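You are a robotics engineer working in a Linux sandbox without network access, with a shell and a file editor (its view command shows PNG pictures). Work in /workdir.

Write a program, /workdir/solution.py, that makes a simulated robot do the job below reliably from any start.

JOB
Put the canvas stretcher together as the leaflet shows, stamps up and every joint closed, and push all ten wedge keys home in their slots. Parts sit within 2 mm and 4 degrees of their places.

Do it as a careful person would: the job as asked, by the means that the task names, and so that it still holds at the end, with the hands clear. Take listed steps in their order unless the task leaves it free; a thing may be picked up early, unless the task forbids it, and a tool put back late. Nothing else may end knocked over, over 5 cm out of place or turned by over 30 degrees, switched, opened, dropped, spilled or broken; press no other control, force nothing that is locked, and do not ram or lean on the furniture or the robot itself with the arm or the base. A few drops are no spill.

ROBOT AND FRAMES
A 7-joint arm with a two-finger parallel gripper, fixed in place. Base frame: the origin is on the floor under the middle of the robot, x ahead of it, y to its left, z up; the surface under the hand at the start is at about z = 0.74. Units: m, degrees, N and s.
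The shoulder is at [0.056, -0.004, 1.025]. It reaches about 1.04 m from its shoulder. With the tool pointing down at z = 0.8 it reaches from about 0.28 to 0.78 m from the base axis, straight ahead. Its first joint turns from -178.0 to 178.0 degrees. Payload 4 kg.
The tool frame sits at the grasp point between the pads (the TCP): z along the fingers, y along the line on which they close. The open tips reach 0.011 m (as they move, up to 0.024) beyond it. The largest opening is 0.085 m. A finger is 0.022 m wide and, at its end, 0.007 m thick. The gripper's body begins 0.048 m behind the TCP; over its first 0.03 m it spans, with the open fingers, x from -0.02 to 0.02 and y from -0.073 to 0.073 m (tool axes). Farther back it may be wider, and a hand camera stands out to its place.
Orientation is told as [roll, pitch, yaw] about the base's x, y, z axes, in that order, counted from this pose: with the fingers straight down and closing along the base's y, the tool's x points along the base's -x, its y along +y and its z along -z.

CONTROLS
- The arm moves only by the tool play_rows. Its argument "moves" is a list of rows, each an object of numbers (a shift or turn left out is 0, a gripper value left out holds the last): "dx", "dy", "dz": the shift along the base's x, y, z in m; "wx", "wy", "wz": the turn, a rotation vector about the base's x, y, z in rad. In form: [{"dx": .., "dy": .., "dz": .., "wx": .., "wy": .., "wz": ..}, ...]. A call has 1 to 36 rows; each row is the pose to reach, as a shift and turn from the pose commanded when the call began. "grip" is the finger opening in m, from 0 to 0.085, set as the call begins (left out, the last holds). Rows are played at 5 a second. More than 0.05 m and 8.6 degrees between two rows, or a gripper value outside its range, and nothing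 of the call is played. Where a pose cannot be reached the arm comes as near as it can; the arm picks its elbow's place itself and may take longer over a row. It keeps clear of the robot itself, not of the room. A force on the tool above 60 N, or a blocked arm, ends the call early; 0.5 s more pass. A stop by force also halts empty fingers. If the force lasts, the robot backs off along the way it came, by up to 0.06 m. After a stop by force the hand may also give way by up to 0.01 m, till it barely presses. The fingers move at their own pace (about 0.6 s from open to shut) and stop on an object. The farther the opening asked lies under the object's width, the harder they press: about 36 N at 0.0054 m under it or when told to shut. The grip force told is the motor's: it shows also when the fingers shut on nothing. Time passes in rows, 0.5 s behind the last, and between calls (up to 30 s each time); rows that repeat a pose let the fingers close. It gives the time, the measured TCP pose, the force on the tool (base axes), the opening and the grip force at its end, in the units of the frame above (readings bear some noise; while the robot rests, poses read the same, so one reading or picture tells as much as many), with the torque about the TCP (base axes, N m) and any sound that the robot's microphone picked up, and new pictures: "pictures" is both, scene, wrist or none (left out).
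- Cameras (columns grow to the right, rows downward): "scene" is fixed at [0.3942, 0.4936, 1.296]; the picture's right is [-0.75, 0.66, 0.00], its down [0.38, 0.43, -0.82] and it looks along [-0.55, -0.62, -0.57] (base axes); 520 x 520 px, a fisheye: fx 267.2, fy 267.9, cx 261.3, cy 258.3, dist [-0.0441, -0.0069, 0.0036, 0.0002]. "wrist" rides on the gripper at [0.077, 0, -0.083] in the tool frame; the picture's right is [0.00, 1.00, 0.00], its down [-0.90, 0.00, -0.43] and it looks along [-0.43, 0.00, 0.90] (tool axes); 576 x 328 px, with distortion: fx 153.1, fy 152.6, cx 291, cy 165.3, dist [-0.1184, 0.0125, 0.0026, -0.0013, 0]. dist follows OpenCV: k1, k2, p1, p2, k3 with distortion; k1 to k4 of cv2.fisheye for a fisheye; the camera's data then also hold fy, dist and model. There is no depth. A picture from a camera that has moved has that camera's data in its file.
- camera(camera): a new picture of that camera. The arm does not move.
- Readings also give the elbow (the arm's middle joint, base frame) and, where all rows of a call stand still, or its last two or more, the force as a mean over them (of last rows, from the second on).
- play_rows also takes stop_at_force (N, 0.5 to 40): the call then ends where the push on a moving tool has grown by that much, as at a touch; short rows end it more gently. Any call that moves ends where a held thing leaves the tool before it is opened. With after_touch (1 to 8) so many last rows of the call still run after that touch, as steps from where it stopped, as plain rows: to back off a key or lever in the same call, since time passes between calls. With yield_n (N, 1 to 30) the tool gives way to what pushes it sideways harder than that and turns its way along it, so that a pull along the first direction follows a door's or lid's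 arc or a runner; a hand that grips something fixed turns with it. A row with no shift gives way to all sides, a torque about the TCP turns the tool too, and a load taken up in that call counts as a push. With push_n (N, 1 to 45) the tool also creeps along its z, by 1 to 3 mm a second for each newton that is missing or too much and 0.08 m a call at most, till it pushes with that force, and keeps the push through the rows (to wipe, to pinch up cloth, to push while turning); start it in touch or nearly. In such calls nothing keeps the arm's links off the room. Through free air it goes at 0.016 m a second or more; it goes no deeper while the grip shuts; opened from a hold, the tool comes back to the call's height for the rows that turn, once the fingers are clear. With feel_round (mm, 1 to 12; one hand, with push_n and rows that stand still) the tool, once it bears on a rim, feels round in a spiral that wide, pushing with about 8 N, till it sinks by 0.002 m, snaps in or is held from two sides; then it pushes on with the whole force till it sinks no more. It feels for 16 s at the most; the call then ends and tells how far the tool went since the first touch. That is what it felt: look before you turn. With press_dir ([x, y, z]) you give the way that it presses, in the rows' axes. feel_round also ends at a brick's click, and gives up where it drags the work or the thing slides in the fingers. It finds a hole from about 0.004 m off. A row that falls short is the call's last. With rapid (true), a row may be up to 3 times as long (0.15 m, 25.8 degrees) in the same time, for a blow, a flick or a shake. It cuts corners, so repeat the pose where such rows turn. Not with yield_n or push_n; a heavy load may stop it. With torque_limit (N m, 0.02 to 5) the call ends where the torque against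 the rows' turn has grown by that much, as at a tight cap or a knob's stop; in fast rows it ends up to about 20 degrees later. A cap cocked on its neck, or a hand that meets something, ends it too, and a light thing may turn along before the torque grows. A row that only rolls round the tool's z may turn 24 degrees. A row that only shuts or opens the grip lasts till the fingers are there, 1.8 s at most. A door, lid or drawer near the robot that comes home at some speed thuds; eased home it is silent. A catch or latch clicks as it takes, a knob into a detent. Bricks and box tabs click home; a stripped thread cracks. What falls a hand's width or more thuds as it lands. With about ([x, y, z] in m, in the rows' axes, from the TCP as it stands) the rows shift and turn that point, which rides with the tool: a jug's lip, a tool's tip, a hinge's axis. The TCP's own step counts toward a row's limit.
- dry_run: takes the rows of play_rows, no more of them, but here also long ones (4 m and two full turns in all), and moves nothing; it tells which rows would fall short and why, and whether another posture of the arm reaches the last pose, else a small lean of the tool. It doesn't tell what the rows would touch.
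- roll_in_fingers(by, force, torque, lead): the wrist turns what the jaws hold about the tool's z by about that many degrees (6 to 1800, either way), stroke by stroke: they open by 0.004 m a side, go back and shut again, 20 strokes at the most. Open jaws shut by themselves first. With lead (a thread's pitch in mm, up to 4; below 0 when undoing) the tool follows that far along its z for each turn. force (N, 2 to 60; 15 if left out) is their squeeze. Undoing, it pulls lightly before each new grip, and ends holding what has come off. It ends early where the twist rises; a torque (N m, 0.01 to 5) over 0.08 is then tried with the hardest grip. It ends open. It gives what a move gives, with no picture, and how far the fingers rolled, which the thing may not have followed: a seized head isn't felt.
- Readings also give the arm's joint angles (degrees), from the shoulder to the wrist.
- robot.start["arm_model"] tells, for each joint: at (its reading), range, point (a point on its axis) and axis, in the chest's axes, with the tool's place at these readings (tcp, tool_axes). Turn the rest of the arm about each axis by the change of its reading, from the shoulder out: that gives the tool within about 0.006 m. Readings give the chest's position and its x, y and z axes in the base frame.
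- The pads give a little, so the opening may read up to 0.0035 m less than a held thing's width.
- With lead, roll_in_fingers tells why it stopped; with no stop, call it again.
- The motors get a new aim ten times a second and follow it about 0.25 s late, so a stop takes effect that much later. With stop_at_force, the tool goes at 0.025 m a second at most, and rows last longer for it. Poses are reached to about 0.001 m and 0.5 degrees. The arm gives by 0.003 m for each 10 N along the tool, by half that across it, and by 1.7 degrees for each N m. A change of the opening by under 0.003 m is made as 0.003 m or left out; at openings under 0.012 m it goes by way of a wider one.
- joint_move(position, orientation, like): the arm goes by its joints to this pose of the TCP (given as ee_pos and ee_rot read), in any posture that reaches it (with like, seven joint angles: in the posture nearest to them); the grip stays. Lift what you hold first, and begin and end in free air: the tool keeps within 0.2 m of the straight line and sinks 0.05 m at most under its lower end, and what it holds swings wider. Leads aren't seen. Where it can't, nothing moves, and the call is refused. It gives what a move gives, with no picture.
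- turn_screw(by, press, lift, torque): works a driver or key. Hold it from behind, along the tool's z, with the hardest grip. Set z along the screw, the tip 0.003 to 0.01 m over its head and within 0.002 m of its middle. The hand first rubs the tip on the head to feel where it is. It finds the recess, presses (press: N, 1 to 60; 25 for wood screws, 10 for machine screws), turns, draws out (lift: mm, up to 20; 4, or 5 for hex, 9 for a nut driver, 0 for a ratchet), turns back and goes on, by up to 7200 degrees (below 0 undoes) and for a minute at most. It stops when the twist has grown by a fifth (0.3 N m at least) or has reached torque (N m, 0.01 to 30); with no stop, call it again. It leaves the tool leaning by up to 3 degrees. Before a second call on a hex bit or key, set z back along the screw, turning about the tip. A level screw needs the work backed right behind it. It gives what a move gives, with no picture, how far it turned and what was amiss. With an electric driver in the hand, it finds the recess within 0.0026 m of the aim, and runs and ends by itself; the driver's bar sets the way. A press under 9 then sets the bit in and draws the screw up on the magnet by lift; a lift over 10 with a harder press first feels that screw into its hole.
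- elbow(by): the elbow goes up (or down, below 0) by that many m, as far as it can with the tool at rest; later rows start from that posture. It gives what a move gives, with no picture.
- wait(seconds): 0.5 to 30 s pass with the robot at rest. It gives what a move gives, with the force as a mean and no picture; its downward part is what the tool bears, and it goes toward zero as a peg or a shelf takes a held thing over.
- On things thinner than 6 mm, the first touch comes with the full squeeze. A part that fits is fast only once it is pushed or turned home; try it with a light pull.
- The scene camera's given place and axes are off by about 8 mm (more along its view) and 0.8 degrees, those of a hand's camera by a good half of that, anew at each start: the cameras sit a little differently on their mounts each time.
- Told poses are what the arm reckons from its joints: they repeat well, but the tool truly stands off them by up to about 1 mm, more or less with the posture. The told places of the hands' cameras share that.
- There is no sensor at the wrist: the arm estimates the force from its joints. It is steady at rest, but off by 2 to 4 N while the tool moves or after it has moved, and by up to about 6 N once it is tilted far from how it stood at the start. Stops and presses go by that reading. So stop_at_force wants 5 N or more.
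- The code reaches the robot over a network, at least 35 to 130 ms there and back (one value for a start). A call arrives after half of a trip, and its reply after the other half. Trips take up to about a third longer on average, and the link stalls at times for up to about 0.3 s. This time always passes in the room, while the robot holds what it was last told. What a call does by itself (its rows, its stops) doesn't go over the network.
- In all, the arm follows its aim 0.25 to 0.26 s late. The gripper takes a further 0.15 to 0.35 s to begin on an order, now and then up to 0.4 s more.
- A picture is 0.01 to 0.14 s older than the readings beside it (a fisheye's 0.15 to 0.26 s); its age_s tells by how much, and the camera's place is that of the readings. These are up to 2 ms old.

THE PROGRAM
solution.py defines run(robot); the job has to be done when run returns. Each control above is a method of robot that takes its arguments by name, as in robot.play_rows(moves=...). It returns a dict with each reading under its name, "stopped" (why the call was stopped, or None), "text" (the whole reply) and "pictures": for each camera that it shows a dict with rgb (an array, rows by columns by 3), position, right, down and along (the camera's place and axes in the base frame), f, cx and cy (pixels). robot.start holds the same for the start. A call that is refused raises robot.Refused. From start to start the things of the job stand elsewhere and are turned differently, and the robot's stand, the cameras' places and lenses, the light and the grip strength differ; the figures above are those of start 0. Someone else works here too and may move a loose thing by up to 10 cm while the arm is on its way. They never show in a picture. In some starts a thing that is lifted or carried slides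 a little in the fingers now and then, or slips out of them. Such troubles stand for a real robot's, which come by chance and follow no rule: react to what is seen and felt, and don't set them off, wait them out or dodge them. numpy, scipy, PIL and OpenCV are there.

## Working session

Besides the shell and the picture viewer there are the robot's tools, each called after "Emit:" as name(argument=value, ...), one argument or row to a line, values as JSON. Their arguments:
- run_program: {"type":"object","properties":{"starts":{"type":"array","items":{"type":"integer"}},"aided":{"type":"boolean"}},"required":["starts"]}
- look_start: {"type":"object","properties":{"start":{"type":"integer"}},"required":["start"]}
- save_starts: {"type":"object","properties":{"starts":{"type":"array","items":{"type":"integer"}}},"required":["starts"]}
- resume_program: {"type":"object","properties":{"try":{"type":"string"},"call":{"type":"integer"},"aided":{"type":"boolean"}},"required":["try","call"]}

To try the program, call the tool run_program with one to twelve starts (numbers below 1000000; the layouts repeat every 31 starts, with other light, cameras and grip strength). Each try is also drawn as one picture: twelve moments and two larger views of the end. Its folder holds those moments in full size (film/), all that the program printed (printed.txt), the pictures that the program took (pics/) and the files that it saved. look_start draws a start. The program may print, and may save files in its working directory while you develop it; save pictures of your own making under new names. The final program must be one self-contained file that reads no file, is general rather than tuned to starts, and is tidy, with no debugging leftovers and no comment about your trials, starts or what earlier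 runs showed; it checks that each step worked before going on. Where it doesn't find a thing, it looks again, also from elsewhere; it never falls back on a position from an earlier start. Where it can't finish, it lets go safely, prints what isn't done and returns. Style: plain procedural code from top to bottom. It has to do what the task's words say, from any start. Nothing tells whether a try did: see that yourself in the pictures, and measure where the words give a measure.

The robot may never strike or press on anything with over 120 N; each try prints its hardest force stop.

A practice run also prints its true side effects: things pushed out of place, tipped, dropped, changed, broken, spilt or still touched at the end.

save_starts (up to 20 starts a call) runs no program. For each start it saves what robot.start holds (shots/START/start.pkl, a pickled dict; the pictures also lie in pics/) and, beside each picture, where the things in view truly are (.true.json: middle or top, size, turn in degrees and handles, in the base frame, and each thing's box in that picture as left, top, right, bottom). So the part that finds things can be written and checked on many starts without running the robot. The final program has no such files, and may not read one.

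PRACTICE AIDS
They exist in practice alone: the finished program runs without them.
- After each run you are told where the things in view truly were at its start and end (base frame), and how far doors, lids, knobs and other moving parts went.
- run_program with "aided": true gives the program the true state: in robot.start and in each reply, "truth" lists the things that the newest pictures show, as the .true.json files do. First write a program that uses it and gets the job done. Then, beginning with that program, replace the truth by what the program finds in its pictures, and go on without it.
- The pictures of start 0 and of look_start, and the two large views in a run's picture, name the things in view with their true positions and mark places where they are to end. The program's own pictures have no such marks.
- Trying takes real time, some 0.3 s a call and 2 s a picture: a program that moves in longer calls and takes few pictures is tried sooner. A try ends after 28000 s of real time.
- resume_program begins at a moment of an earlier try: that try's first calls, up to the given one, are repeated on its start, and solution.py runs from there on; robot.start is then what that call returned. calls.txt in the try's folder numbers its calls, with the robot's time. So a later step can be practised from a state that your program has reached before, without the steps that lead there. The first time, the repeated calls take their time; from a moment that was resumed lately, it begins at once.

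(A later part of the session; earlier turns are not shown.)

```bash
cd /workdir; ls; wc -l src/*; cat src/e_keys.py
```

```text
__pycache__
base.py
bl.py
body_d.py
body_drop.py
body_k.py
callpics.py
cases.pkl
cmp.py
crop.py
dl.py
drop.sh
ed.py
final_v1.py
final_v2.py
final_v3.py
fit0.py
kin.py
lay.py
lg.py
m1.npy
m2.py
m3.py
m4.py
m5.py
m6.py
mk.sh
mos.py
off.py
p1.py
p2.py
p3.py
p4.py
pics
pin.sh
rebuild.py
res.py
runs
sheet.py
shots
sm.py
solution.py
src
src_bak1
src_bak2
src_bak3
src_bak4
src_bak5
src_bak6
src_bak7
src_bak8
start0
t1.py
t2.py
t3.py
t4.py
t5.py
t6.py
t7.py
t8.py
tf.py
tf2.py
tk.py
tk2.py
tk3.py
tk4.py
tk5.py
tr.py
v
vis.py
w_040_start1000.pkl
w_040_start29.pkl
x_bardrop.py
x_left.py
x_res.py
   154 src/a_head.py
   404 src/b_vision.py
   270 src/c_motion.py
   696 src/d_job.py
   522 src/e_keys.py
    55 src/f_run.py
    36 src/z_debug.py
  2137 total


# ---------------------------------------------------------------- picking keys up

def in_a_slot(pose):
    return any(apart(home_pose(slot), pose) < 0.012 and abs(np.sin(home_pose(slot)[2] - pose[2])) < 0.3 for slot in world['filled'])


def slot_holding(key):
    """The open slot that a loose key sticks in, if any."""
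    for slot in SLOTS:
        x, y, angle = relative(mouth(slot), key['pose'])
        if slot not in world['filled'] and -0.023 < x < 0.003 and abs(y) < 0.012 and abs(angle) < 0.6:
            return slot
    return None


def way_out(key, slot):
    return -unit(mouth(slot)[2]) * (relative(mouth(slot), key['pose'])[0] + 0.03)


def times_in_vain(key):
    return sum(apart(key['pose'], place) < 0.015 for place in world['vain'])


def key_outline(pose):
    return put(pose, key_edges(0)[::4, :2])


def loose_keys(view, key, size, step):
    """What may be this key in a picture from above, the likeliest first. One on top of seated keys must show its edges."""
    pose, found = key['pose'], []
    for ignored, least in ((world['filled'], 0.0), ([], 0.65)):
        for seen in find_keys([view], pose, (size, size), step, floor_under(pose) + KEY_THICK, ignored):
            known = apart(seen['pose'], pose) > 0.015 and any(
                other is not key and apart(other['pose'], seen['pose']) < 0.015 for other in world['keys'])
            if seen['score'] < 0.42 or known or least and in_a_slot(seen['pose']):
                continue
            floor, share = floor_under(seen['pose']), 0.0
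            if not seen['upright']:
                fitted, share = fit([view], seen['pose'], key_edges(floor + KEY_THICK),
                                    REDDISH if floor == BAR_TOP else ORANGE, (4, 3, 2), oblique=0.5)
                seen['pose'] = fitted if share > 0.5 else seen['pose']
            if share >= least:
                found.append(seen)
        if found:
            break
    return sorted(found, key=lambda k: 3 * apart(k['pose'], pose) - k['score'])


def see_key(robot, key):
    """Look at a loose key from above and note its pose. Follows it if it has been moved."""
    close = True
    for _ in range(5):
        pose, (height, size, step) = key['pose'], (0.14, 0.14, 0.001) if close else (0.28, 0.32, 0.0015)
        found = loose_keys(look_at(robot, pose, height, [pose[2], pose[2] + QUARTER, pose[2] - QUARTER]), key, size, step)
        if found:
            key.update(pose=found[0]['pose'], upright=found[0]['upright'], floor=floor_under(found[0]['pose']))
            key['leaning'] = not key['upright'] and room_for(key, key_outline(key['pose']), key['floor']).min() < -0.001
            if close and apart(key['pose'], pose) < 0.025:
                return True
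        elif not close:
            break
        close = bool(found)
    return False


def key_hold(pose, floor, hold=PLAIN):
    """TCP, tool axes and width of a grip on a key.

    A hold is (turn, lean, offset along the pads). Turned by a quarter, it takes the key by its ends, else by its sides."""
    turn, lean, offset = hold
    by_ends = abs(np.sin(turn)) > 0.5
    width = LENGTH['key'] if by_ends else WIDTH['key']
    axes = orient(pose[2] + turn, (lean, 0))
    pad = np.array([(x, 0, finger_reach(width) - z) for x in np.linspace(-0.011, 0.011, 12)
                    for z in np.linspace(0, 0.02, 21)]) @ axes.T
    beside_rest = by_ends | (np.abs(offset + (pad - axes[:, 2] * finger_reach(width)) @ unit(pose[2])) > REST[0] / 2 + 0.002)
    z = (floor + np.where(beside_rest & (floor == REST_TOP), -0.005, 0.0007) - pad[:, 2]).max()
    contact = pad[np.abs(pad[:, 2] + z - floor - KEY_THICK / 2) < KEY_THICK / 2].mean(0)
    return np.array([*put(pose, (0, offset) if by_ends else (offset, 0)) - contact[:2], z]), axes, width


def key_holds(key, grips):
    """The holds, among those of these turns and offsets, that leave room for the fingers, each with its cost.

    Fingertips that slope up towards the wide end climb onto the key, unless they reach under its overhanging tip."""
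    options = []
    for turn, offset in grips:
        for lean in np.arange(0, 0.8, 0.08):
            hold = (turn, lean, offset)
            point, axes, width = key_hold(key['pose'], key['floor'], hold)
            fingers = np.array([(x, side * (width / 2 + y), finger_reach(width))
                                for x in (-0.012, 0, 0.012) for y in (0.003, 0.01, 0.018) for side in (-1, 1)]) @ axes.T + point
            worst, room = max(strain(point, axes), strain(point + UP * 0.03, axes)), room_for(key, fingers, key['floor']).min()
            if room > 0.001 and (hold != PLAIN or worst < 0.7):
                cost = worst + 10 * max(0, worst - 0.9) + 2 * lean + key['tried'].count(turn) + 100 * max(0, 0.004 - room)
                awkward = 0.3 + 15 * abs(offset + 0.006) if width < 0.03 else 30 * abs(offset)
                climbs = turn == np.pi and lean > 0.1 and not (key['floor'] == REST_TOP and offset > 0.02)
                options.append((cost + (hold != PLAIN) * (1.5 + awkward + 0.8 * climbs), hold))
    return options


def choose_key_hold(key):
    """The hold that takes a loose key best, if need be by an end that rests on something. None if it is hemmed in."""
    if len(key['tried']) > 2:
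        return None
    grips = [(turn, offset) for turn in (0.0, np.pi) for offset in (-KEY_GRIP, -0.006, 0.003, 0.012, 0.021, -0.021)]
    if not key['leaning']:
        grips += [(turn, offset) for turn in (QUARTER, -QUARTER) for offset in (0.0, 0.005, -0.005, 0.009, -0.009)]
    options = key_holds(key, grips)
    floor, end = max((floor_under(put(key['pose'], (end * 0.019, 0))), end) for end in (-1, 1))
    if not options and floor > key['floor']:
        key.update(floor=floor, leaning=True)
        options = key_holds(key, [(0.0, end * 0.016), (np.pi, end * 0.016)])
    return min(options)[1] if options else None


def grasp_key(robot, key, hold):
    """Go down on a key, shut the fingers and lift it. Tells whether they hold it."""
    point, axes, width = key_hold(key['pose'], key['floor'], hold)
    down = axes[:, 2] / -axes[2, 2]
    if not travel(robot, point - down * (0.805 - point[2]), axes, grip=width + 0.01):
        recover(robot)
        return False
    move(robot, point - down * max(0.009, BAR_TOP + 0.003 - key['floor']), axes)
    if feel(robot, point + down * 0.012 * (key['floor'] != REST_TOP or hold == PLAIN) - tcp(), 5):
        shift(robot, UP * 0.0015)
    grip(robot, 0)
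    if empty() or now['opening'] > width + 0.003 or width > 0.03 and not holding(width):
        print('  the key is not between the fingers')
        let_go(robot, width + 0.01)
        return False
    shift(robot, UP * (0.035 if key['leaning'] else max(0.012, CARRY - tcp()[2])), step=0.015)
    return True


def topple_key(robot, key):
    """Tip a key over that stands on its edge, if there is room for that. Tells whether there was."""
    around = put(key['pose'], [(x, y) for x in (-0.022, 0, 0.022) for y in (-0.035, -0.022, -0.01, 0.01, 0.025)])
    if room_for(key, around, key['floor']).min() < 0 or radius(key['pose']) > 0.72 or key['tried']:
        return False
    print('  tipping the key over')
    push(robot, key['pose'], key['pose'][2] + QUARTER, key['floor'] + 0.008, 0.01, 0.01, 5)
    key.update(pose=compose(key['pose'], (0, 0.015, 0)), tried=[None])
    return True


def drag_key(robot, key, slot=None):
    """Put a fingertip on a key that cannot be gripped where it lies, and draw it out of the slot, if any, and into the open."""
    floor, options = TABLE + (slot[2] if slot else 0), []
    for x, y in [(x, y) for x in (-0.018, -0.009, 0, 0.009, 0.018) for y in (-0.007, 0, 0.007)]:
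        spot = put(key['pose'], (x, y, floor + KEY_THICK))
        for heading in key['pose'][2] + QUARTER * np.arange(4):
            room = room_for(key, patch((*spot[:2], heading), 0.022, 0.022), floor).min()
            crowded = 300 * max(0, 0.002 - room) + 20 * np.hypot(x, 2 * y)
            options += [(crowded + cost, place, axes) for cost, place, axes in fingertip_poses(spot, heading)]
    _, place, axes = min(options, key=lambda option: option[0])
    if not travel(robot, place + UP * 0.04, axes, grip=0.0):
        return recover(robot)
    feel(robot, -UP * 0.052, 5)
    if slot:
        draw(robot, key, way_out(key, slot))
    draw_clear(robot, key, key_outline(key['pose']), (0.03, 0.045))
    key['tried'] = []


def key_lost(robot, key):
    """Tells whether the key has slipped out. It is then to be looked for under the hand."""
    if not empty():
        return False
    print('  the key has slipped out')
    key.update(pose=np.array([*tcp()[:2], key['pose'][2]]), tried=[])
    rise(robot)
    return True


def lay_key(robot, key, slot, hold=PLAIN):
    """Lay the held key down in one of the frame's windows, where it is easy to take."""
    rise(robot, CARRY)
    options = []
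    for x, y in [(x, y) for x in (0.1, 0.25) for y in (-0.12, -0.1, -0.14)]:
        for angle in np.radians(np.arange(0, 360, 30)):
            pose = compose(frame_pose(), (x, y, angle))
            point, axes, width = key_hold(pose, TABLE, hold)
            between = strain_on_the_way((tcp(), tool()), (np.array([*point[:2], tcp()[2]]), axes))
            cost = (3 * strain(point, axes) + 3 * max(0.9, between) + wound(point, pose[2] + hold[0]) + wound(point, pose[2])
                    + 0.05 * abs(wrap(pose[2] - key['pose'][2])) + 2 * apart(pose, mouth(slot))
                    + 200 * max(0, 0.022 - room_for(key, key_outline(pose), TABLE).min())
                    + sum(apart(pose, other['pose']) < 0.09 for other in world['keys'] if other is not key))
            options.append((cost, pose, point, axes))
    _, pose, point, axes = min(options, key=lambda option: option[0])
    if carry_key(robot, key, point, axes):
        if feel(robot, point - UP * 0.008 - tcp(), 5):
            shift(robot, UP * 0.0008)
        key.update(pose=pose, tried=[])
        let_go(robot, width + 0.01)


def carry_key(robot, key, point, axes):
    """Carry the held key low over the bars to above a point. Tells whether it is still held."""
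    above = np.array([*point[:2], max(point[2] + 0.033, CARRY, tcp()[2])])
    for attempt in range(4):
        if attempt and not empty():
            recover(robot)
        if key_lost(robot, key):
            return False
        if travel(robot, above, axes, speed=0.035):
            return not key_lost(robot, key)
    raise RuntimeError('a key could not be carried to the frame')


# ---------------------------------------------------------------- pushing keys home


def see_slot(view, slot):
    """Measure the bar of a slot in a close picture. The arrow and the nearer end tell where it lies along itself."""
    bar = world['placed'][slot[0]]
    if not see_placed(view, slot[0]):
        return False
    score, offset = find_arrow(view, bar['pose'])
    marks = [(ARROW, offset)] * (score > 0.35)
    if bar['kind'] == 'long':
        shape = bar_edges('long')
        pose, share = fit([view], bar['pose'], shape[shape[:, 3] * np.sign(slot[1]) > 0.9], BRIGHT, (8, 3, 2))
        marks += [(np.sign(slot[1]) * LENGTH['long'] / 2, relative(bar['pose'], pose)[0])] * (share > 0.5)
    if marks:
        places, offsets = np.array(marks).T
        weights = 1 / (np.abs(places - put(inverse(bar['pose']), view['position'])[0]) + 0.005)
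        bar['pose'] = compose(bar['pose'], (np.average(offsets, weights=weights), 0, 0))
    return True


def key_error(robot, slot):
    """Look how the key in a slot stands off its home, as (deeper, to the left, turn). None if there is no key."""
    view = look_at(robot, compose(mouth(slot), (-0.01, 0, 0)), 0.135, [mouth(slot)[2]])
    if not see_slot(view, slot):
        see_frame(robot)
        view = look_at(robot, compose(mouth(slot), (-0.01, 0, 0)), 0.135, [mouth(slot)[2]])
        see_slot(view, slot)
    home, best = home_pose(slot), (0.3, None)
    for out in (0.0, 0.004, 0.008, 0.012):
        guess = compose(home, (-out, 0, 0))
        shape = key_edges(TABLE + slot[2] + KEY_THICK - 0.0007, tip=out)
        for other in world['filled']:
            if other != slot:
                shape = shape[box_distance(home_pose(other), LENGTH['key'], WIDTH['key'], put(guess, shape[:, :2])) > 0.002]
        pose, share = fit([view], guess, shape, ORANGE, (5, 3, 2), oblique=0.5)
        share = min(share, fit([view], pose, shape[shape[:, 3] < -0.9], ORANGE, (2,), oblique=0.5)[1])
        if share > best[0] + 0.1 and relative(home, pose)[0] > -0.016:
            best = (share, relative(home, pose))
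    return best[1]


def touch_down(robot, key, slot):
    """Set the held key on the table in front of a slot and grip it anew, which levels it and tells its height.

    Returns the key's pose as the camera then sees it, or None if it sits badly in the fingers."""
    line = mouth(slot)
    spot = compose(line if slot[2] == LOWER else mouth((slot[0], 0.0)), (-0.018 - LENGTH['key'] / 2, 0, 0))
    point, axes = key_hold(spot, TABLE)[0], orient(line[2])
    if not carry_key(robot, key, point, axes):
        return None
    feel(robot, point - UP * 0.008 - tcp(), 5)
    if key_lost(robot, key) or abs(tcp()[2] - point[2]) > 0.0035:
        return None
    grip(robot, KEY_RELEASE)
    grip(robot, 0)
    view = picture(robot)
    if key_lost(robot, key) or not see_slot(view, slot):
        return None
    guess = compose((*tcp()[:2], heading_and_lean(tool())[0]), (KEY_GRIP, 0, 0))
    pose, share = fit([view], guess, key_edges(TABLE + KEY_THICK, rear=-0.004), ORANGE, (7, 4, 2), oblique=0.5)
    x, _, angle = relative(guess, pose)
    return pose if share > 0.5 and abs(x) < 0.004 and abs(angle) < 0.08 else None


def in_slot(local, slot):
    """A point that rides with the tool, as (depth in the slot, left of its line, height)."""
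    return put(inverse(mouth(slot)), held_point(local))


def run_up(robot, tip, slot, height):
    """Bring the held key's tip to the slot's mouth in small steps, keeping to its line and height."""
    line = mouth(slot)
    shift(robot, put(line, (-0.014, 0, height)) - held_point(tip), step=0.015)
    for _ in range(14):
        x, y, z = in_slot(tip, slot)
        if x > -0.002:
            return
        shift(robot, unit(line[2]) * min(0.002, -0.001 - x) - 0.5 * (unit(line[2] + QUARTER) * y + UP * (z - height)))


def advance(robot, point, slot, depth):
    """Move along the slot's line until a point of the held key would be that deep. Returns how far the hand lags."""
    x, y, _ = in_slot(point, slot)
    ahead, left = unit(mouth(slot)[2]), unit(mouth(slot)[2] + QUARTER)
    return depth - x - shift(robot, ahead * (depth - x) - left * y * (abs(y) > 0.0003), step=0.0015) @ ahead


def has_swung(view, tip, rear):
    """Whether the held key has turned in the fingers since its two ends were measured."""
    a, b = held_point(tip), held_point(rear)
    guess = np.array([*(a + b)[:2] / 2, np.arctan2(*(a - b)[1::-1])])
    pose, share = fit([view], guess, key_edges(a[2] + KEY_THICK, rear=-0.004, tip=0.012), ORANGE, (7, 4, 2), oblique=0.5)
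    aside = put(relative(guess, pose), (0.004, 0))[1]
    return share < 0.4 or abs(aside) > 0.0013


def slide_in(robot, tip, rear, slot):
    """Slide the held key into the slot by stages, seeing that neither the bar nor the key gives way. Tells whether it went in."""
    if has_swung(picture(robot), tip, rear):
        return False
    for depth, point, least in ((0.004, tip, 0.0023), (0.013, (tip + rear) / 2, 0.009)):
        before = mouth(slot)
        lag = advance(robot, point, slot, depth - np.linalg.norm(point - tip))
        view = picture(robot)
        seen = see_slot(view, slot)
        x = in_slot(tip, slot)[0]
        if not seen or x < least or not holding(WIDTH['key']) or point is tip and has_swung(view, tip, rear):
            print('  the key does not go in')
            shift(robot, -unit(before[2]) * (lag + x + 0.006), step=0.005)
            return False
    if slot[0] in FENCED or relative(before, mouth(slot))[0] < 0.0015:
        advance(robot, rear, slot, KEY_DEPTH - LENGTH['key'] + (0.004 if slot[0] in FENCED else 0.001))
    return True


def insert_key(robot, key, slot):
    """Carry the held key to its slot and slide it in, trying at several heights. Tells whether it is in."""
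    for up in (0, -0.0007, 0.0006):
        pose = touch_down(robot, key, slot)
        if pose is None:
            break
        tip, rear = [tool().T @ (put(pose, (end * LENGTH['key'] / 2, 0, TABLE)) - tcp()) for end in (1, -1)]
        world['held_aside'] = rear[1]
        turn = wrap(mouth(slot)[2] - pose[2])
        shift(robot, UP * slot[2], Rotation.from_rotvec(UP * turn).as_matrix() @ tool() if abs(turn) > 0.009 else None)
        run_up(robot, tip, slot, TABLE + slot[2] + up)
        if slide_in(robot, tip, rear, slot):
            let_go(robot, KEY_RELEASE)
            key['pose'] = compose(mouth(slot), (-0.025, 0, 0))
            return True
        if key_lost(robot, key):
            return False
        rise(robot, CARRY)
    if not empty():
        lay_key(robot, key, slot)
    return False


def grip_in_slot(robot, slot, pose):
    """Take a key of this pose, which may droop in its slot, by the wide end. Returns that end in the tool's axes, or None."""
    end = put(pose, (-LENGTH['key'] / 2, 0))
    point, axes, width = key_hold(compose((*end, mouth(slot)[2]), (LENGTH['key'] / 2, 0, 0)), TABLE + slot[2] - 0.002)
    rear = np.array([KEY_GRIP - LENGTH['key'] / 2, world['held_aside'], finger_reach(width)])
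    point -= axes[:, 1] * rear[1]
    if not travel(robot, point + UP * (0.805 - point[2]), axes, grip=KEY_RELEASE):
        recover(robot)
        return None
    settle(robot, point + UP * (0.012 if abs(relative(mouth(slot), pose)[2]) < 0.08 else 0.022), axes)
    if feel(robot, point - tcp(), 6):
        shift(robot, UP * 0.001)
    if tcp()[2] < point[2] + 0.003:
        grip(robot, 0)
        if abs(now['opening'] - width) < 0.005 and now['grasp_force'] > 10:
            return rear
    let_go(robot, KEY_RELEASE)
    return None


def regrip(robot, slot, error):
    """Bring the wide end of a key onto its slot's line. Push if the fence is behind."""
    rear = grip_in_slot(robot, slot, compose(home_pose(slot), error))
    if rear is not None:
        advance(robot, rear, slot, in_slot(rear, slot)[0])
        if slot[0] in FENCED:
            advance(robot, rear, slot, KEY_DEPTH - LENGTH['key'] + 0.004)
        let_go(robot, KEY_RELEASE)


def pinch(robot, slot, out):
    """Squeeze a key home between its end and the back of the bar. The hand follows, and rises as the closing fingers reach down.

    An upper key droops, so the fingertips slope: high where they pass over the lower key, low on the other side."""
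    span = WIDTH['long'] + LENGTH['key'] - KEY_DEPTH
    wide = min(0.085, span + out + 0.008)
    stages = np.linspace(min(span + out + 0.002, wide - 0.003), span, 2 + int(out / 0.004))
    height, slope = (TABLE + 0.0015, 0.0) if slot[2] == LOWER else (TABLE + 0.0095, 0.2 * np.sign(slot[1]))
    tips = [put(mouth(slot), (WIDTH['long'] - min(opening, span + out) / 2, 0, height)) for opening in stages]
    axes = min((orient(mouth(slot)[2] - side * QUARTER, (side * slope, 0)) for side in (1, -1)),
               key=lambda axes: strain(tips[0] - finger_reach(span) * axes[:, 2], axes) + wound(tips[0], heading_and_lean(axes)[0]))
    points = [tip - finger_reach(opening) * axes[:, 2] for tip, opening in zip(tips, stages)]
    if not travel(robot, points[0] + UP * (0.805 - points[0][2]), axes, grip=wide):
        return recover(robot)
    settle(robot, points[0] + UP * (BAR_TOP + 0.003 - height), axes, 0.001)
    if not feel(robot, points[0] - tcp(), 6):
        for point, opening in zip(points, stages):
            play(robot, np.tile(point - tcp(), (4, 1)), grip=float(opening - 0.0035 * (opening == stages[-1])))
    let_go(robot, span + 0.008)


def key_over(slot):
    """The filled slot whose key lies over that of this one, if any."""
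    return next((other for other in world['filled'] if other[2] > slot[2] and apart(mouth(other), mouth(slot)) < 0.05), None)


def seat_key(robot, slot):
    """See that a key is home and square, and put it right if it is not. Tells 'home', 'righted', 'amiss' or 'gone'."""
    (name, x, level), covered = slot, key_over(slot)
    for attempt in range(6):
        error = key_error(robot, slot)
        if frame_error() > 0.005:
            tighten(robot)
            error = key_error(robot, slot)
        if error is None:
            print('  no key is seen in the slot')
            return 'gone'
        out, turn = -error[0], abs(error[2])
        home, square = out < 0.001 + 0.0001 * attempt, turn < (0.055 if covered else 0.044 + 0.002 * attempt)
        if home and square:
            return 'righted' if attempt else 'home'
        print(f'  a key in the {name} bar is {1000 * out:.1f} mm short of home and {np.degrees(error[2]):.1f} degrees askew')
        if attempt == 5 or covered and home:
            return 'amiss'
        if covered and name in FENCED:
            end = compose(mouth((name, x - 0.009 * np.sign(x))), (KEY_DEPTH - LENGTH['key'] - out, 0, 0))
            push(robot, end, end[2], TABLE + 0.002, 0.006, out + 0.006, 7)
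        elif covered:
            pinch(robot, (name, x - 0.013 * np.sign(x), level), out)
        elif name in FENCED or home or not square and attempt % 2 == 0:
            regrip(robot, slot, error)
        else:
            pinch(robot, slot, out)


def take_out(robot, key, slot):
    """Draw a key out of the slot it sticks in: between the fingers or, where they find no room, under their tips."""
    print('  taking the key out again')
    if grip_in_slot(robot, slot, key['pose']) is None:
        drag_key(robot, key, slot)
    else:
        shift(robot, way_out(key, slot), step=0.005)
        lay_key(robot, key, slot)


def take_back(robot, slot):
    """Count the key of a slot as loose again, and take it out if it is seen there."""
    error = key_error(robot, slot)
    key = {'kind': 'key', 'pose': compose(home_pose(slot), (-0.02, 0, 0) if error is None else error), 'tried': []}
    world['filled'].remove(slot)
    world['keys'].append(key)
    if error is not None:
        take_out(robot, key, slot)


def check_key(robot, slot):
    """Tells whether a key was home. If it cannot be put right, the key over it is taken out, and at last the key itself."""
    state = seat_key(robot, slot)
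    if state in ('amiss', 'gone') and key_over(slot):
        take_back(robot, key_over(slot))
        state = seat_key(robot, slot)
    if state in ('amiss', 'gone'):
        take_back(robot, slot)
    return state == 'home'


def next_key(robot, slot):
    """The key to take next: the nearest that lies astray, else the one easiest to reach."""
    def rank(key):
        on_rest = any(apart(key['pose'], rest) < 0.01 for rest in world['rests'])
        return times_in_vain(key), on_rest, radius(key['pose']) if on_rest else apart(key['pose'], mouth(slot))
    for _ in range(3):
        if world['keys']:
            return min(world['keys'], key=rank)
        take_stock(survey(robot))
    raise RuntimeError('a key was not found')


def set_key(robot, slot):
    for _ in range(16):
        if frame_error() > 0.005:
            tighten(robot)
        key = next_key(robot, slot)
        if not see_key(robot, key):
            world['vain'].append(key['pose'])
            see_frame(robot)
            take_stock(survey(robot))
            continue
        if slot_holding(key):
            take_out(robot, key, slot_holding(key))
            continue
        if key['upright'] and topple_key(robot, key):
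            continue
        hold = choose_key_hold(key)
        if hold is None:
            drag_key(robot, key)
            see_frame(robot)
        elif not grasp_key(robot, key, hold):
            key['tried'].append(hold[0])
        elif hold != PLAIN or key['leaning'] or abs(now['opening'] - WIDTH['key']) > 0.003:
            lay_key(robot, key, slot, hold)
        elif insert_key(robot, key, slot) and seat_key(robot, slot) != 'gone':
            world['keys'] = [k for k in world['keys'] if k is not key]
            world['filled'].append(slot)
            return
    raise RuntimeError(f'a key would not go into the {slot[0]} bar')


def set_keys(robot, slots):
    """Put keys into these slots, then go over joints and keys, the upper ones first, until a round finds nothing to put right."""
    for _ in range(7):
        for slot in slots:
            if slot not in world['filled']:
                print(f'key {SLOTS.index(slot) + 1}')
                set_key(robot, slot)
        if not see_frame(robot) or frame_error() > 0.001 or not in_the_corner(world['placed']['far'], 0.002):
            tighten(robot)
        home = [check_key(robot, slot) for slot in reversed(slots) if len(world['filled']) == len(slots)]
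        if all(home) and len(world['filled']) == len(slots):
            return True
    return False
```

```bash
cd /workdir; cat src/a_head.py src/c_motion.py src/f_run.py src/z_debug.py; cat res.py mk.sh ed.py
```

```text
"""Put the canvas stretcher together in the corner of the fence and push its ten keys home.

A pose in the table's plane is (x, y, angle in rad). The bench frame has its origin in the
fence's inner corner, x along the fence's long arm and y away from the robot. A bar's own x runs
along it and its slots open to its -y side; a key's own x points to its tip.
"""
import cv2
import numpy as np
from scipy.ndimage import map_coordinates
from scipy.optimize import least_squares
from scipy.spatial.transform import Rotation

TABLE, FENCE_TOP, BAR_TOP, TENON_TOP, REST_TOP = 0.740, 0.750, 0.760, 0.753, 0.7487
TABLE_X, TABLE_Y = (-0.52, 0.87), (-0.365, 0.32)
FENCE_LONG, FENCE_SHORT, FENCE_WIDTH = 0.320, 0.210, 0.024
LENGTH = {'long': 0.350, 'short': 0.240, 'cross': 0.196, 'key': 0.048}
WIDTH = {'long': 0.040, 'short': 0.040, 'cross': 0.030, 'key': 0.022}
BODY, ARROW = 0.160, -0.0133
KEY_TIP, KEY_THICK, KEY_DEPTH, KEY_GRIP, KEY_RELEASE = 0.012, 0.005, 0.0203, 0.015, 0.026
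REST, CARRY, PLAIN = (0.024, 0.052), 0.797, (0.0, 0.0, -KEY_GRIP)
CARRYING_OFFSETS = (0, 0.02, -0.02, 0.04, -0.04, 0.06, -0.06)
FENCED = ('far', 'left')
QUARTER = np.pi / 2
PLACES = {'far': (0.175, -0.02, 0.0), 'left': (0.02, -0.12, QUARTER), 'right': (0.33, -0.12, -QUARTER),
          'middle': (0.175, -0.12, QUARTER), 'near': (0.175, -0.22, np.pi)}
LOWER, UPPER = 0.0040, 0.0110
SLOTS = [('far', -0.107, LOWER), ('far', 0.043, LOWER), ('far', 0.107, LOWER),
         ('near', -0.107, LOWER), ('near', 0.043, LOWER), ('near', 0.107, LOWER),
         ('left', -0.052, UPPER), ('left', 0.052, UPPER), ('right', -0.052, UPPER), ('right', 0.052, UPPER)]

SHOULDER = np.array([0.058, 0.0, 1.025])
UPPER_ARM, FOREARM, HAND = 0.4208, 0.3143, 0.3095
CAMERA = np.array([0.077, 0.0, -0.083])
DOWN = np.diag([1.0, -1.0, -1.0])
UP = np.array([0.0, 0.0, 1.0])

BRIGHT = np.array([0.0, 1.0, 0.0])
ORANGE = np.array([2.0, 0.0, -1.0])
BLUISH = np.array([-1.0, 0.0, 1.0])
REDDISH = np.array([1.0, -1.0, 0.0])
YELLOWISH = np.array([0.0, 2.0, -1.0])

now = {}
world = {}


# ---------------------------------------------------------------- plane geometry

def wrap(angle):
    return (angle + np.pi) % (2 * np.pi) - np.pi


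def unit(angle):
    return np.array([np.cos(angle), np.sin(angle), 0.0])


def apart(a, b):
    return np.hypot(a[0] - b[0], a[1] - b[1])


def put(pose, points):
    """Points given in a pose's own frame, in the outer frame. A third coordinate stays as it is."""
    points = np.array(points, float)
    c, s = np.cos(pose[2]), np.sin(pose[2])
    x, y = points[..., 0].copy(), points[..., 1].copy()
    points[..., 0], points[..., 1] = pose[0] + c * x - s * y, pose[1] + s * x + c * y
    return points


def compose(pose, inner):
    return np.array([*put(pose, inner[:2]), wrap(pose[2] + inner[2])])


def inverse(pose):
    return np.array([*put((0, 0, -pose[2]), (-pose[0], -pose[1])), -pose[2]])


def relative(frame, pose):
    return compose(inverse(frame), pose)


def on_bench(pose):
    return compose(world['bench'], pose)


def box_distance(pose, length, width, points):
    """Distance of points from a rectangle, below zero inside it."""
    d = np.abs(put(inverse(pose), points)[..., :2]) - (length / 2, width / 2)
    return np.linalg.norm(np.maximum(d, 0), axis=-1) + np.minimum(d.max(-1), 0)


def part_distance(part, points):
    return box_distance(part['pose'], LENGTH[part['kind']], WIDTH[part['kind']], points)


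def other_bars(bar):
    return [other for other in world['bars'] + list(world['placed'].values()) if other is not bar]


def fence_arms():
    w = FENCE_WIDTH
    return [(on_bench(((FENCE_LONG - w) / 2, w / 2, 0)), FENCE_LONG + w, w), (on_bench((-w / 2, -FENCE_SHORT / 2, 0)), w, FENCE_SHORT)]


def fence_distance(points):
    return np.min([box_distance(*arm, points) for arm in fence_arms()], 0)


def spine(kind, pose):
    """Points along a part's middle line."""
    x = np.linspace(-1, 1, 15) * (LENGTH[kind] - WIDTH[kind] / 2) / 2
    return put(pose, np.stack([x, 0 * x], -1))


def patch(pose, length, width):
    """Points all over a rectangle."""
    return put(pose, [(x, y) for x in np.linspace(-length, length, 2 + int(length / 0.008)) / 2
                      for y in np.linspace(-width, width, 2 + int(width / 0.008)) / 2])


def mouth(slot):
    """The middle of a slot's mouth, facing into the slot."""
    return compose(world['placed'][slot[0]]['pose'], (slot[1], -0.02, QUARTER))


def home_pose(slot):
    return compose(mouth(slot), (KEY_DEPTH - LENGTH['key'] / 2, 0, 0))


def fixtures():
    """What stays where it is, as (pose, length, width, height of the top)."""
    return ([(bar['pose'], LENGTH[bar['kind']], WIDTH[bar['kind']], BAR_TOP) for bar in world['placed'].values()]
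            + [(*arm, FENCE_TOP) for arm in fence_arms()] + [(rest, *REST, REST_TOP) for rest in world['rests']]
            + [(home_pose(slot), LENGTH['key'], WIDTH['key'], TABLE + slot[2] + KEY_THICK) for slot in world['filled']])


def floor_under(pose):
    return max([TABLE] + [top for *box, top in fixtures() if box_distance(*box, pose[:2]) < 0])


def room_for(part, points, floor):
    """Distance of points from all but this part that stands higher than a floor."""
    loose = [(p['pose'], LENGTH[p['kind']], WIDTH[p['kind']], floor_under(p['pose']) + KEY_THICK if p['kind'] == 'key' else BAR_TOP)
             for p in world['bars'] + world['keys'] if p is not part]
    return np.min([box_distance(*box, points) for *box, top in fixtures() + loose if top > floor + 0.001]
                  + [np.ones(len(points))], 0)


def obstacle_distance(points, bar):
    """Distance of points from the other bars and from the keys and their rests."""
    bars = [part_distance(other, points) for other in other_bars(bar)]
    keys = [box_distance(key['pose'], 0.048, 0.046, points) for key in world['keys']]
    rests = [box_distance(pose, *REST, points) for pose in world['rests']]
    return np.min(bars + keys + rests + [np.ones(np.shape(points)[:-1])], 0)


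# ---------------------------------------------------------------- the arm

def tcp():
    return np.array(now['ee_pos'], float)


def tool():
    return Rotation.from_euler('xyz', now['ee_rot'], degrees=True).as_matrix() @ np.diag([-1.0, 1.0, -1.0])


def orient(heading, lean=(0.0, 0.0)):
    """Tool axes with the camera's side at this heading and the fingers leaning (forward, left)."""
    return (Rotation.from_rotvec([0, 0, heading]) * Rotation.from_rotvec([lean[1], -lean[0], 0])).as_matrix() @ DOWN


def heading_and_lean(axes):
    turn = Rotation.from_matrix(axes @ DOWN)
    heading = wrap(2 * np.arctan2(*turn.as_quat()[2:]))
    swing = (Rotation.from_rotvec([0, 0, -heading]) * turn).as_rotvec()
    return heading, np.array([-swing[1], swing[0]])


def azimuth(point):
    return np.arctan2(point[1] - SHOULDER[1], point[0] - SHOULDER[0])


def wrist_azimuth(point, axes):
    return azimuth(point - HAND * axes[:, 2])


def radius(point):
    return np.hypot(point[0] - SHOULDER[0], point[1] - SHOULDER[1])


def finger_reach(opening):
    """How far the fingertips stand beyond the TCP."""
    return np.sqrt(0.056 ** 2 - (opening / 2 - 0.006) ** 2) - 0.0329


def strain(point, axes):
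    """Zero for an easy pose. From about 1 on it is out of reach, awkward or too near the leaflet."""
    wrist = point - HAND * axes[:, 2]
    arm = wrist - SHOULDER
    span = np.linalg.norm(arm)
    total = max(0, span - 0.70) / 0.026 + max(0, 0.28 - span) / 0.028 + max(0, 0.22 - radius(wrist)) / 0.04
    span = np.clip(span, 0.2, 0.73)
    slope = np.arctan2(arm[2], radius(wrist)) - np.arccos((span ** 2 + FOREARM ** 2 - UPPER_ARM ** 2) / (2 * span * FOREARM))
    out = unit(azimuth(wrist))
    bend = axes[:, 2] @ (np.sin(slope) * out - np.cos(slope) * UP)
    sideways = abs(axes[:, 2] @ np.cross(UP, out))
    total += max(0, 0.25 - (np.hypot(bend, sideways) if bend > 0 else sideways + 2 * bend)) / 0.15
    if 'leaflet' in world:
        left, right, front = world['leaflet']
        hand = np.array([(0.095, 0.04, -0.075), (0.095, -0.04, -0.075), (0, 0.065, -0.05), (0, -0.065, -0.05),
                         (0, 0.05, -0.2), (0, -0.05, -0.2), (0.05, 0, -0.2)]) @ axes.T + point
        x, y, z = put(inverse(world['bench']), hand).T
        gap = np.max([left - x, x - right, front + 0.45 * (z - TABLE) - y, z - TABLE - 0.27], 0).min()
        total += max(0, 0.015 - gap) / 0.015
    return total


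def play(robot, shifts, turns=None, **options):
    turns = np.zeros((len(shifts), 3)) if turns is None else turns
    rows = [dict(zip(('dx', 'dy', 'dz', 'wx', 'wy', 'wz'), map(float, [*d, *w]))) for d, w in zip(shifts, turns)]
    now.update(robot.play_rows(moves=rows, **options))
    if now['stopped'] and 'stop_at_force' not in options:
        print('  stopped:', now['stopped'])


def shift(robot, by, axes=None, step=0.03, **options):
    """Move in a straight line, and turn a little to the given axes. Tells how far the tool really went."""
    before = tcp()
    turn = np.zeros(3) if axes is None else Rotation.from_matrix(axes @ tool().T).as_rotvec()
    count = int(np.clip(np.ceil(max(np.linalg.norm(by) / step, np.linalg.norm(turn) / 0.08)), 1, 36))
    share = np.arange(1, count + 1)[:, None] / count
    play(robot, share * by, share * turn, **options)
    return tcp() - before


def move(robot, point, axes=None, **options):
    shift(robot, point - tcp(), axes, **options)


def settle(robot, point, axes, within=0.0006):
    for _ in range(3):
        if np.linalg.norm(point - tcp()) < within and Rotation.from_matrix(axes @ tool().T).magnitude() < 0.009:
            return
        move(robot, point, axes)


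def grip(robot, opening):
    play(robot, np.zeros((4, 3)), grip=float(opening))


def feel(robot, by, force=5, step=0.008):
    """Move slowly until something resists. Tells whether it did."""
    shift(robot, by, step=step, stop_at_force=force)
    return bool(now['stopped'])


def route(start, end, clear_of):
    """Points of a way from start to end that stays clear_of in front of the fence and off the robot."""
    corners = [start, end]
    if 'bench' in world:
        a, b = put(inverse(world['bench']), corners)
        if apart(a, b) > 0.12 or clear_of > 0.1:
            corners = [start, *put(world['bench'], [(p[0], min(p[1], -clear_of), p[2]) for p in (a, b)]), end]
    return np.array(corners if len(corners) == 4 else [start, start, end, end])


def way(start, end, joint, clear_of, speed, about):
    """Poses (TCP, tool axes) from one to another, for this angle of the last joint. All turning is done on the middle leg.

    The route is that of the point about, given in the tool's axes."""
    (heading, lean), (end_heading, end_lean) = heading_and_lean(start[1]), heading_and_lean(end[1])
    swing = wrap(wrist_azimuth(*end) - wrist_azimuth(*start))
    turn = min((wrap(end_heading - heading) + k * 2 * np.pi for k in (0, -1, 1)),
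               key=lambda t: max(abs(joint + t - swing), 3.3) + 0.01 * abs(t))
    corners = route(start[0] + start[1] @ about, end[0] + end[1] @ about, clear_of if abs(turn) > 0.1 else min(clear_of, 0.1))
    nearest = min(radius(corners[0]), radius(corners[3]), 0.33)
    poses = []
    for leg in range(3):
        a, b = corners[leg], corners[leg + 1]
        size = np.linalg.norm(b - a) / speed
        if leg == 1:
            size += max(0.01, np.hypot(turn, np.linalg.norm(end_lean - lean)) / (3.1 * speed) - 0.5 * size)
        for t in np.linspace(0, 1, int(np.ceil(size)) + 1)[1:]:
            done = (0, t, 1)[leg]
            r = orient(heading + turn * done, lean + (end_lean - lean) * done)
            p = a + (b - a) * t
            p = p + unit(azimuth(p)) * max(0, nearest - radius(p))
            poses.append((p - r @ about, r))
    return poses


def strain_on_the_way(start, end, clear_of=0.06, about=np.zeros(3)):
    joint = wrap(heading_and_lean(start[1])[0] - wrist_azimuth(*start))
    return max(strain(*pose) for pose in way(start, end, joint, clear_of, 0.08, about))


def travel(robot, point, axes, clear_of=0.06, speed=0.044, about=np.zeros(3), **options):
    """A long move above the things on the table. Tells whether the hand got there."""
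    origin = last = (tcp(), tool())
    rows = []
    for p, r in way(origin, (point, axes), np.radians(now['joint angles'][6]), clear_of, speed, about):
        delta = Rotation.from_matrix(r @ last[1].T).as_rotvec()
        count = int(max(1, np.ceil(np.linalg.norm(p - last[0]) / 0.048), np.ceil(np.linalg.norm(delta) / 0.145)))
        rows += [(last[0] + (p - last[0]) * i / count, Rotation.from_rotvec(delta * i / count).as_matrix() @ last[1])
                 for i in range(1, count + 1)]
        last = (p, r)
    while rows:
        count = 1
        while count < min(36, len(rows)) and Rotation.from_matrix(rows[count][1] @ origin[1].T).magnitude() < 3.0:
            count += 1
        chunk, rows = rows[:count], rows[count:]
        play(robot, [p - origin[0] for p, _ in chunk],
             [Rotation.from_matrix(r @ origin[1].T).as_rotvec() for _, r in chunk], **options)
        origin = chunk[-1]
        if now['stopped']:
            return False
        if np.linalg.norm(origin[0] - tcp()) > 0.01 or Rotation.from_matrix(origin[1] @ tool().T).magnitude() > 0.08:
            print('  the arm has fallen short')
            return False
    return True


def straighten(robot, point, axes):
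    """Go by the joints to a high pose, with the elbow up and the wrist not wound round."""
    angles = Rotation.from_matrix(axes @ np.diag([-1.0, 1.0, -1.0])).as_euler('xyz', degrees=True)
    try:
        now.update(robot.joint_move(position=[float(x) for x in point], orientation=[float(x) for x in angles],
                                    like=[float(np.degrees(azimuth(point))), 15, 0, 90, 0, 75, 0]))
    except robot.Refused:
        travel(robot, point, axes)


def rise(robot, height=0.815):
    if tcp()[2] < height - 0.002:
        shift(robot, UP * (height - tcp()[2]))


def push(robot, point, heading, tip_height, start, distance, force):
    """Push at a point with the edge of the shut fingers, from start before it to distance past it at most."""
    direction = unit(heading)
    options = []
    for turn in (0, np.pi):
        for forward in (0, 0.1, -0.1, 0.2, -0.2):
            axes = orient(heading + turn, (forward, 0))
            tips = np.array([*point[:2], tip_height + 0.011 * abs(forward)]) - direction * (0.011 + start)
            place = tips - finger_reach(0) * axes[:, 2]
            options.append((2 * abs(forward) + strain(place, axes) + wound(place, heading + turn), place, axes))
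    _, place, axes = min(options, key=lambda option: option[0])
    rise(robot)
    if not travel(robot, place + UP * (0.805 - place[2]), axes, grip=0.0):
        return recover(robot)
    move(robot, place + UP * (BAR_TOP + 0.005 - tip_height), axes)
    if not feel(robot, place - tcp(), 6):
        feel(robot, direction * (start + distance), force, 0.0015)
        shift(robot, -direction * 0.004)
    rise(robot)


def fingertip_poses(spot, heading):
    """Ways to put the shut fingertips on a spot, as (cost, TCP, tool axes)."""
    options = []
    for lean in (0, 0.15, 0.3, 0.45, 0.6):
        axes = orient(heading, (lean, 0))
        place = spot - axes @ (-0.011 * (lean > 0), 0, finger_reach(0))
        options.append((2 * lean + 2 * strain(place, axes) + wound(place, heading), place, axes))
    return options


def draw(robot, part, way):
    """Slide a part along under the fingertips."""
    shift(robot, way, step=0.005, push_n=7, press_dir=[0, 0, -1])
    part['pose'] = part['pose'] + way


def draw_clear(robot, part, outline, lengths):
    """With the fingertips on a part, draw it to where it has the most room."""
    def openness(way):
        rooms = [np.minimum(0.025, room_for(part, outline + share * way[:2], TABLE)) for share in (0.25, 0.5, 0.75, 1)]
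        return (sum(room.min() + room.mean() for room in rooms) / 2 - np.linalg.norm(way) / 10
                - max(0, radius(part['pose'] + way) - 0.7) / 2 + on_table(outline + way[:2]).mean())
    ways = [length * unit(angle) for length in lengths for angle in np.radians(np.arange(0, 360, 15))]
    print(f'  drawing the {"key" if part["kind"] == "key" else "bar"} into the open')
    draw(robot, part, max(ways, key=openness))
    shift(robot, UP * 0.06)


def picture(robot):
    return make_view(robot.camera(camera='wrist')['pictures']['wrist'])


def look_at(robot, point, height, headings):
    """Take a picture of a point from about that height, with the camera's side near one of the headings if it can.

    The camera is held a little askew, because an edge along a row of pixels cannot be measured finely."""
    options = []
    for extra, heading in [(0.02 * i, h + 0.1) for i, h in enumerate(headings)] + [(0.8, azimuth(point))]:
        for forward in (0, 0.15, 0.3, 0.45, 0.6, -0.15):
            for up in (0, 0.04, 0.08):
                axes = orient(heading, (forward, 0))
                place = np.array([*point[:2], BAR_TOP]) - axes[:, 2] * (height + up) - axes @ CAMERA
                cost = extra + 2 * abs(forward) + 4 * up + 2 * strain(place, axes) + wound(place, heading)
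                options.append((cost + 50 * max(0, 0.812 - place[2]), place, axes))
    _, place, axes = min(options, key=lambda option: option[0])
    rise(robot)
    if wrist_flipped() or not travel(robot, place, axes) or wrist_flipped():
        recover(robot)
        travel(robot, place, axes)
    return picture(robot)


def wound(point, heading):
    """A small cost for a heading that winds the wrist to near its end."""
    return 0.3 * max(0, abs(wrap(heading - azimuth(point))) - 1.6)


def wrist_flipped():
    return abs(now['joint angles'][4]) > 95


def recover(robot):
    """Get back into an easy posture high over the table."""
    rise(robot, 0.9)
    heading = np.clip(wrap(azimuth(tcp()) - world['bench'][2] - QUARTER), -0.8, 0.8) + world['bench'][2] + QUARTER
    straighten(robot, np.array([SHOULDER[0], SHOULDER[1], 1.0]) + 0.42 * unit(heading), orient(heading))


# ---------------------------------------------------------------- the job

def get_to_know_the_bench(robot):
    search_fence(robot)
    for _ in range(2):
        heading = world['bench'][2]
        views = survey(robot)
        if note_fence(views, 0.6) and abs(wrap(world['bench'][2] - heading)) < 0.2:
            break
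    world['leaflet'] = find_leaflet(views)
    take_stock(views)
    calibrate(robot, views)
    note_fence(views, 0.6)
    world['leaflet'] = find_leaflet(views)
    if not take_stock(views):
        take_stock(views + survey(robot))
    if len(world['bars']) < len(PLACES):
        raise RuntimeError('not all five bars were found')
    see_fence(robot)
    world['rests'] = [key['pose'] for key in world['keys']]


def wedge_frame(robot):
    """First the six keys of the long bars, then the four of the short bars, which lie above them."""
    set_keys(robot, [slot for slot in SLOTS if slot[2] == LOWER])
    if not set_keys(robot, SLOTS):
        raise RuntimeError('not every key is home and square')


def assemble(robot):
    get_to_know_the_bench(robot)
    build_frame(robot)
    wedge_frame(robot)


def withdraw(robot):
    """Set down whatever is still held and take the hand well up."""
    if now['grasp_force'] > 10 and now['opening'] > 0.01:
        feel(robot, UP * (TABLE + 0.01 - tcp()[2]))
        let_go(robot, min(0.085, now['opening'] + 0.008))
    rise(robot, 0.95)


def run(robot):
    now.update(robot.start)
    world.clear()
    world.update(mount=np.zeros(7), bars=[], keys=[], rests=[], placed={}, filled=[], vain=[])
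    try:
        assemble(robot)
        print('done: the frame is closed and all ten keys are home')
    except (RuntimeError, ValueError, robot.Refused) as trouble:
        print(f'not done: {trouble}; {len(world["placed"])} of 5 bars are joined and {len(world["filled"])} of 10 keys are in')
    withdraw(robot)


# ---------------------------------------------------------------- debug
import pickle as _pk, builtins as _b, traceback as _tb, sys as _sys
_log=open('log.txt','w'); _n=[0]
def print(*a):
    s=' '.join(map(str,a)); _log.write(f'## [{_n[0]}] {s}\n'); _log.flush()
class _R:
    def __init__(s,r): s.r=r; s.start=r.start; s.Refused=r.Refused
    def __getattr__(s,name):
        def call(**kw):
            out=getattr(s.r,name)(**kw); _n[0]+=1
            f=_sys._getframe(1); st=[]
            while f and len(st)<5: st.append(f.f_code.co_name); f=f.f_back
            st='<'.join(x for x in st if x not in('play','<listcomp>'))
            if 'ee_pos' in out:
                m=kw.get('moves',[{}])[-1]
                _log.write(f"{_n[0]} {out['clock']} {st} d={np.round([1000*m.get(k,0) for k in('dx','dy','dz')],1).tolist()} {out['ee_pos']} {out['ee_rot']} F{out['contact_force']} op{out['opening']} {[int(j) for j in out['joint angles']]} {(out['stopped'] or '')[:60]} {out.get('sound') or ''}\n")
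            else: _log.write(f'{_n[0]} PIC {st}\n')
            if out.get('truth'):
                _log.write('   T '+' '.join(f"{t['name'][0]}{t['centre']}{t['yaw']:.0f}/{t['tilt']}" for t in out['truth'] if t['name'][:4] in('long','shor','cros','wedg') and np.hypot(*(np.array(t['centre'][:2])-tcp()[:2]))<0.45)+'\n')
            return out
        return call
_run=run
def _wrap(name):
    f=globals()[name]
    def g(*a,**k):
        _pk.dump(world,open(f'w_{_n[0]:04d}_{name}.pkl','wb')); return f(*a,**k)
    globals()[name]=g
for _k in ('build_frame','join_bar','close_frame','tighten','set_keys','set_key'):
    if _k in globals(): _wrap(_k)
def run(robot):
    try: _run(_R(robot))
    except Exception: print(_tb.format_exc()); _b.print(_tb.format_exc())
    _pk.dump(world,open('w_end.pkl','wb')); _log.close()
    _b.print(''.join([l for l in open('log.txt') if l.startswith('##')][-1:]))
import sys,base64,os
b=base64.b64encode(open(sys.argv[1],'rb').read()).decode()
body=open(sys.argv[2]).read() if os.path.exists(sys.argv[2]) else '    '+sys.argv[2]
open('/workdir/x_res.py','w').write(f"\nimport base64\ndef assemble(robot):\n    world.update(_pk.loads(base64.b64decode('{b}')))\n{body}\n")
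os.system('bash /workdir/mk.sh x_res.py')
cd /workdir; cat src/a_head.py src/b_vision.py src/c_motion.py src/d_job.py src/e_keys.py src/f_run.py > solution.py
[ "$1" = final ] || cat src/z_debug.py >> solution.py
[ -n "$1" ] && [ "$1" != final ] && cat $1 >> solution.py
python -m pyflakes solution.py 2>/dev/null; python -m py_compile solution.py
def sub(f,a,b,n=1):
    s=open(f).read(); assert a in s,(f,a); open(f,'w').write(s.replace(a,b,n))
def rep(f,name,nxt,new):
    s=open(f).read(); i=s.index('def '+name+'('); j=s.index('def '+nxt+'(',i) if nxt else len(s)
    open(f,'w').write(s[:i]+new.strip('\n')+('\n\n\n' if nxt else '\n')+s[j:])
h,v,m,d,e,r,z=[f'src/{n}.py' for n in ('a_head','b_vision','c_motion','d_job','e_keys','f_run','z_debug')]
```

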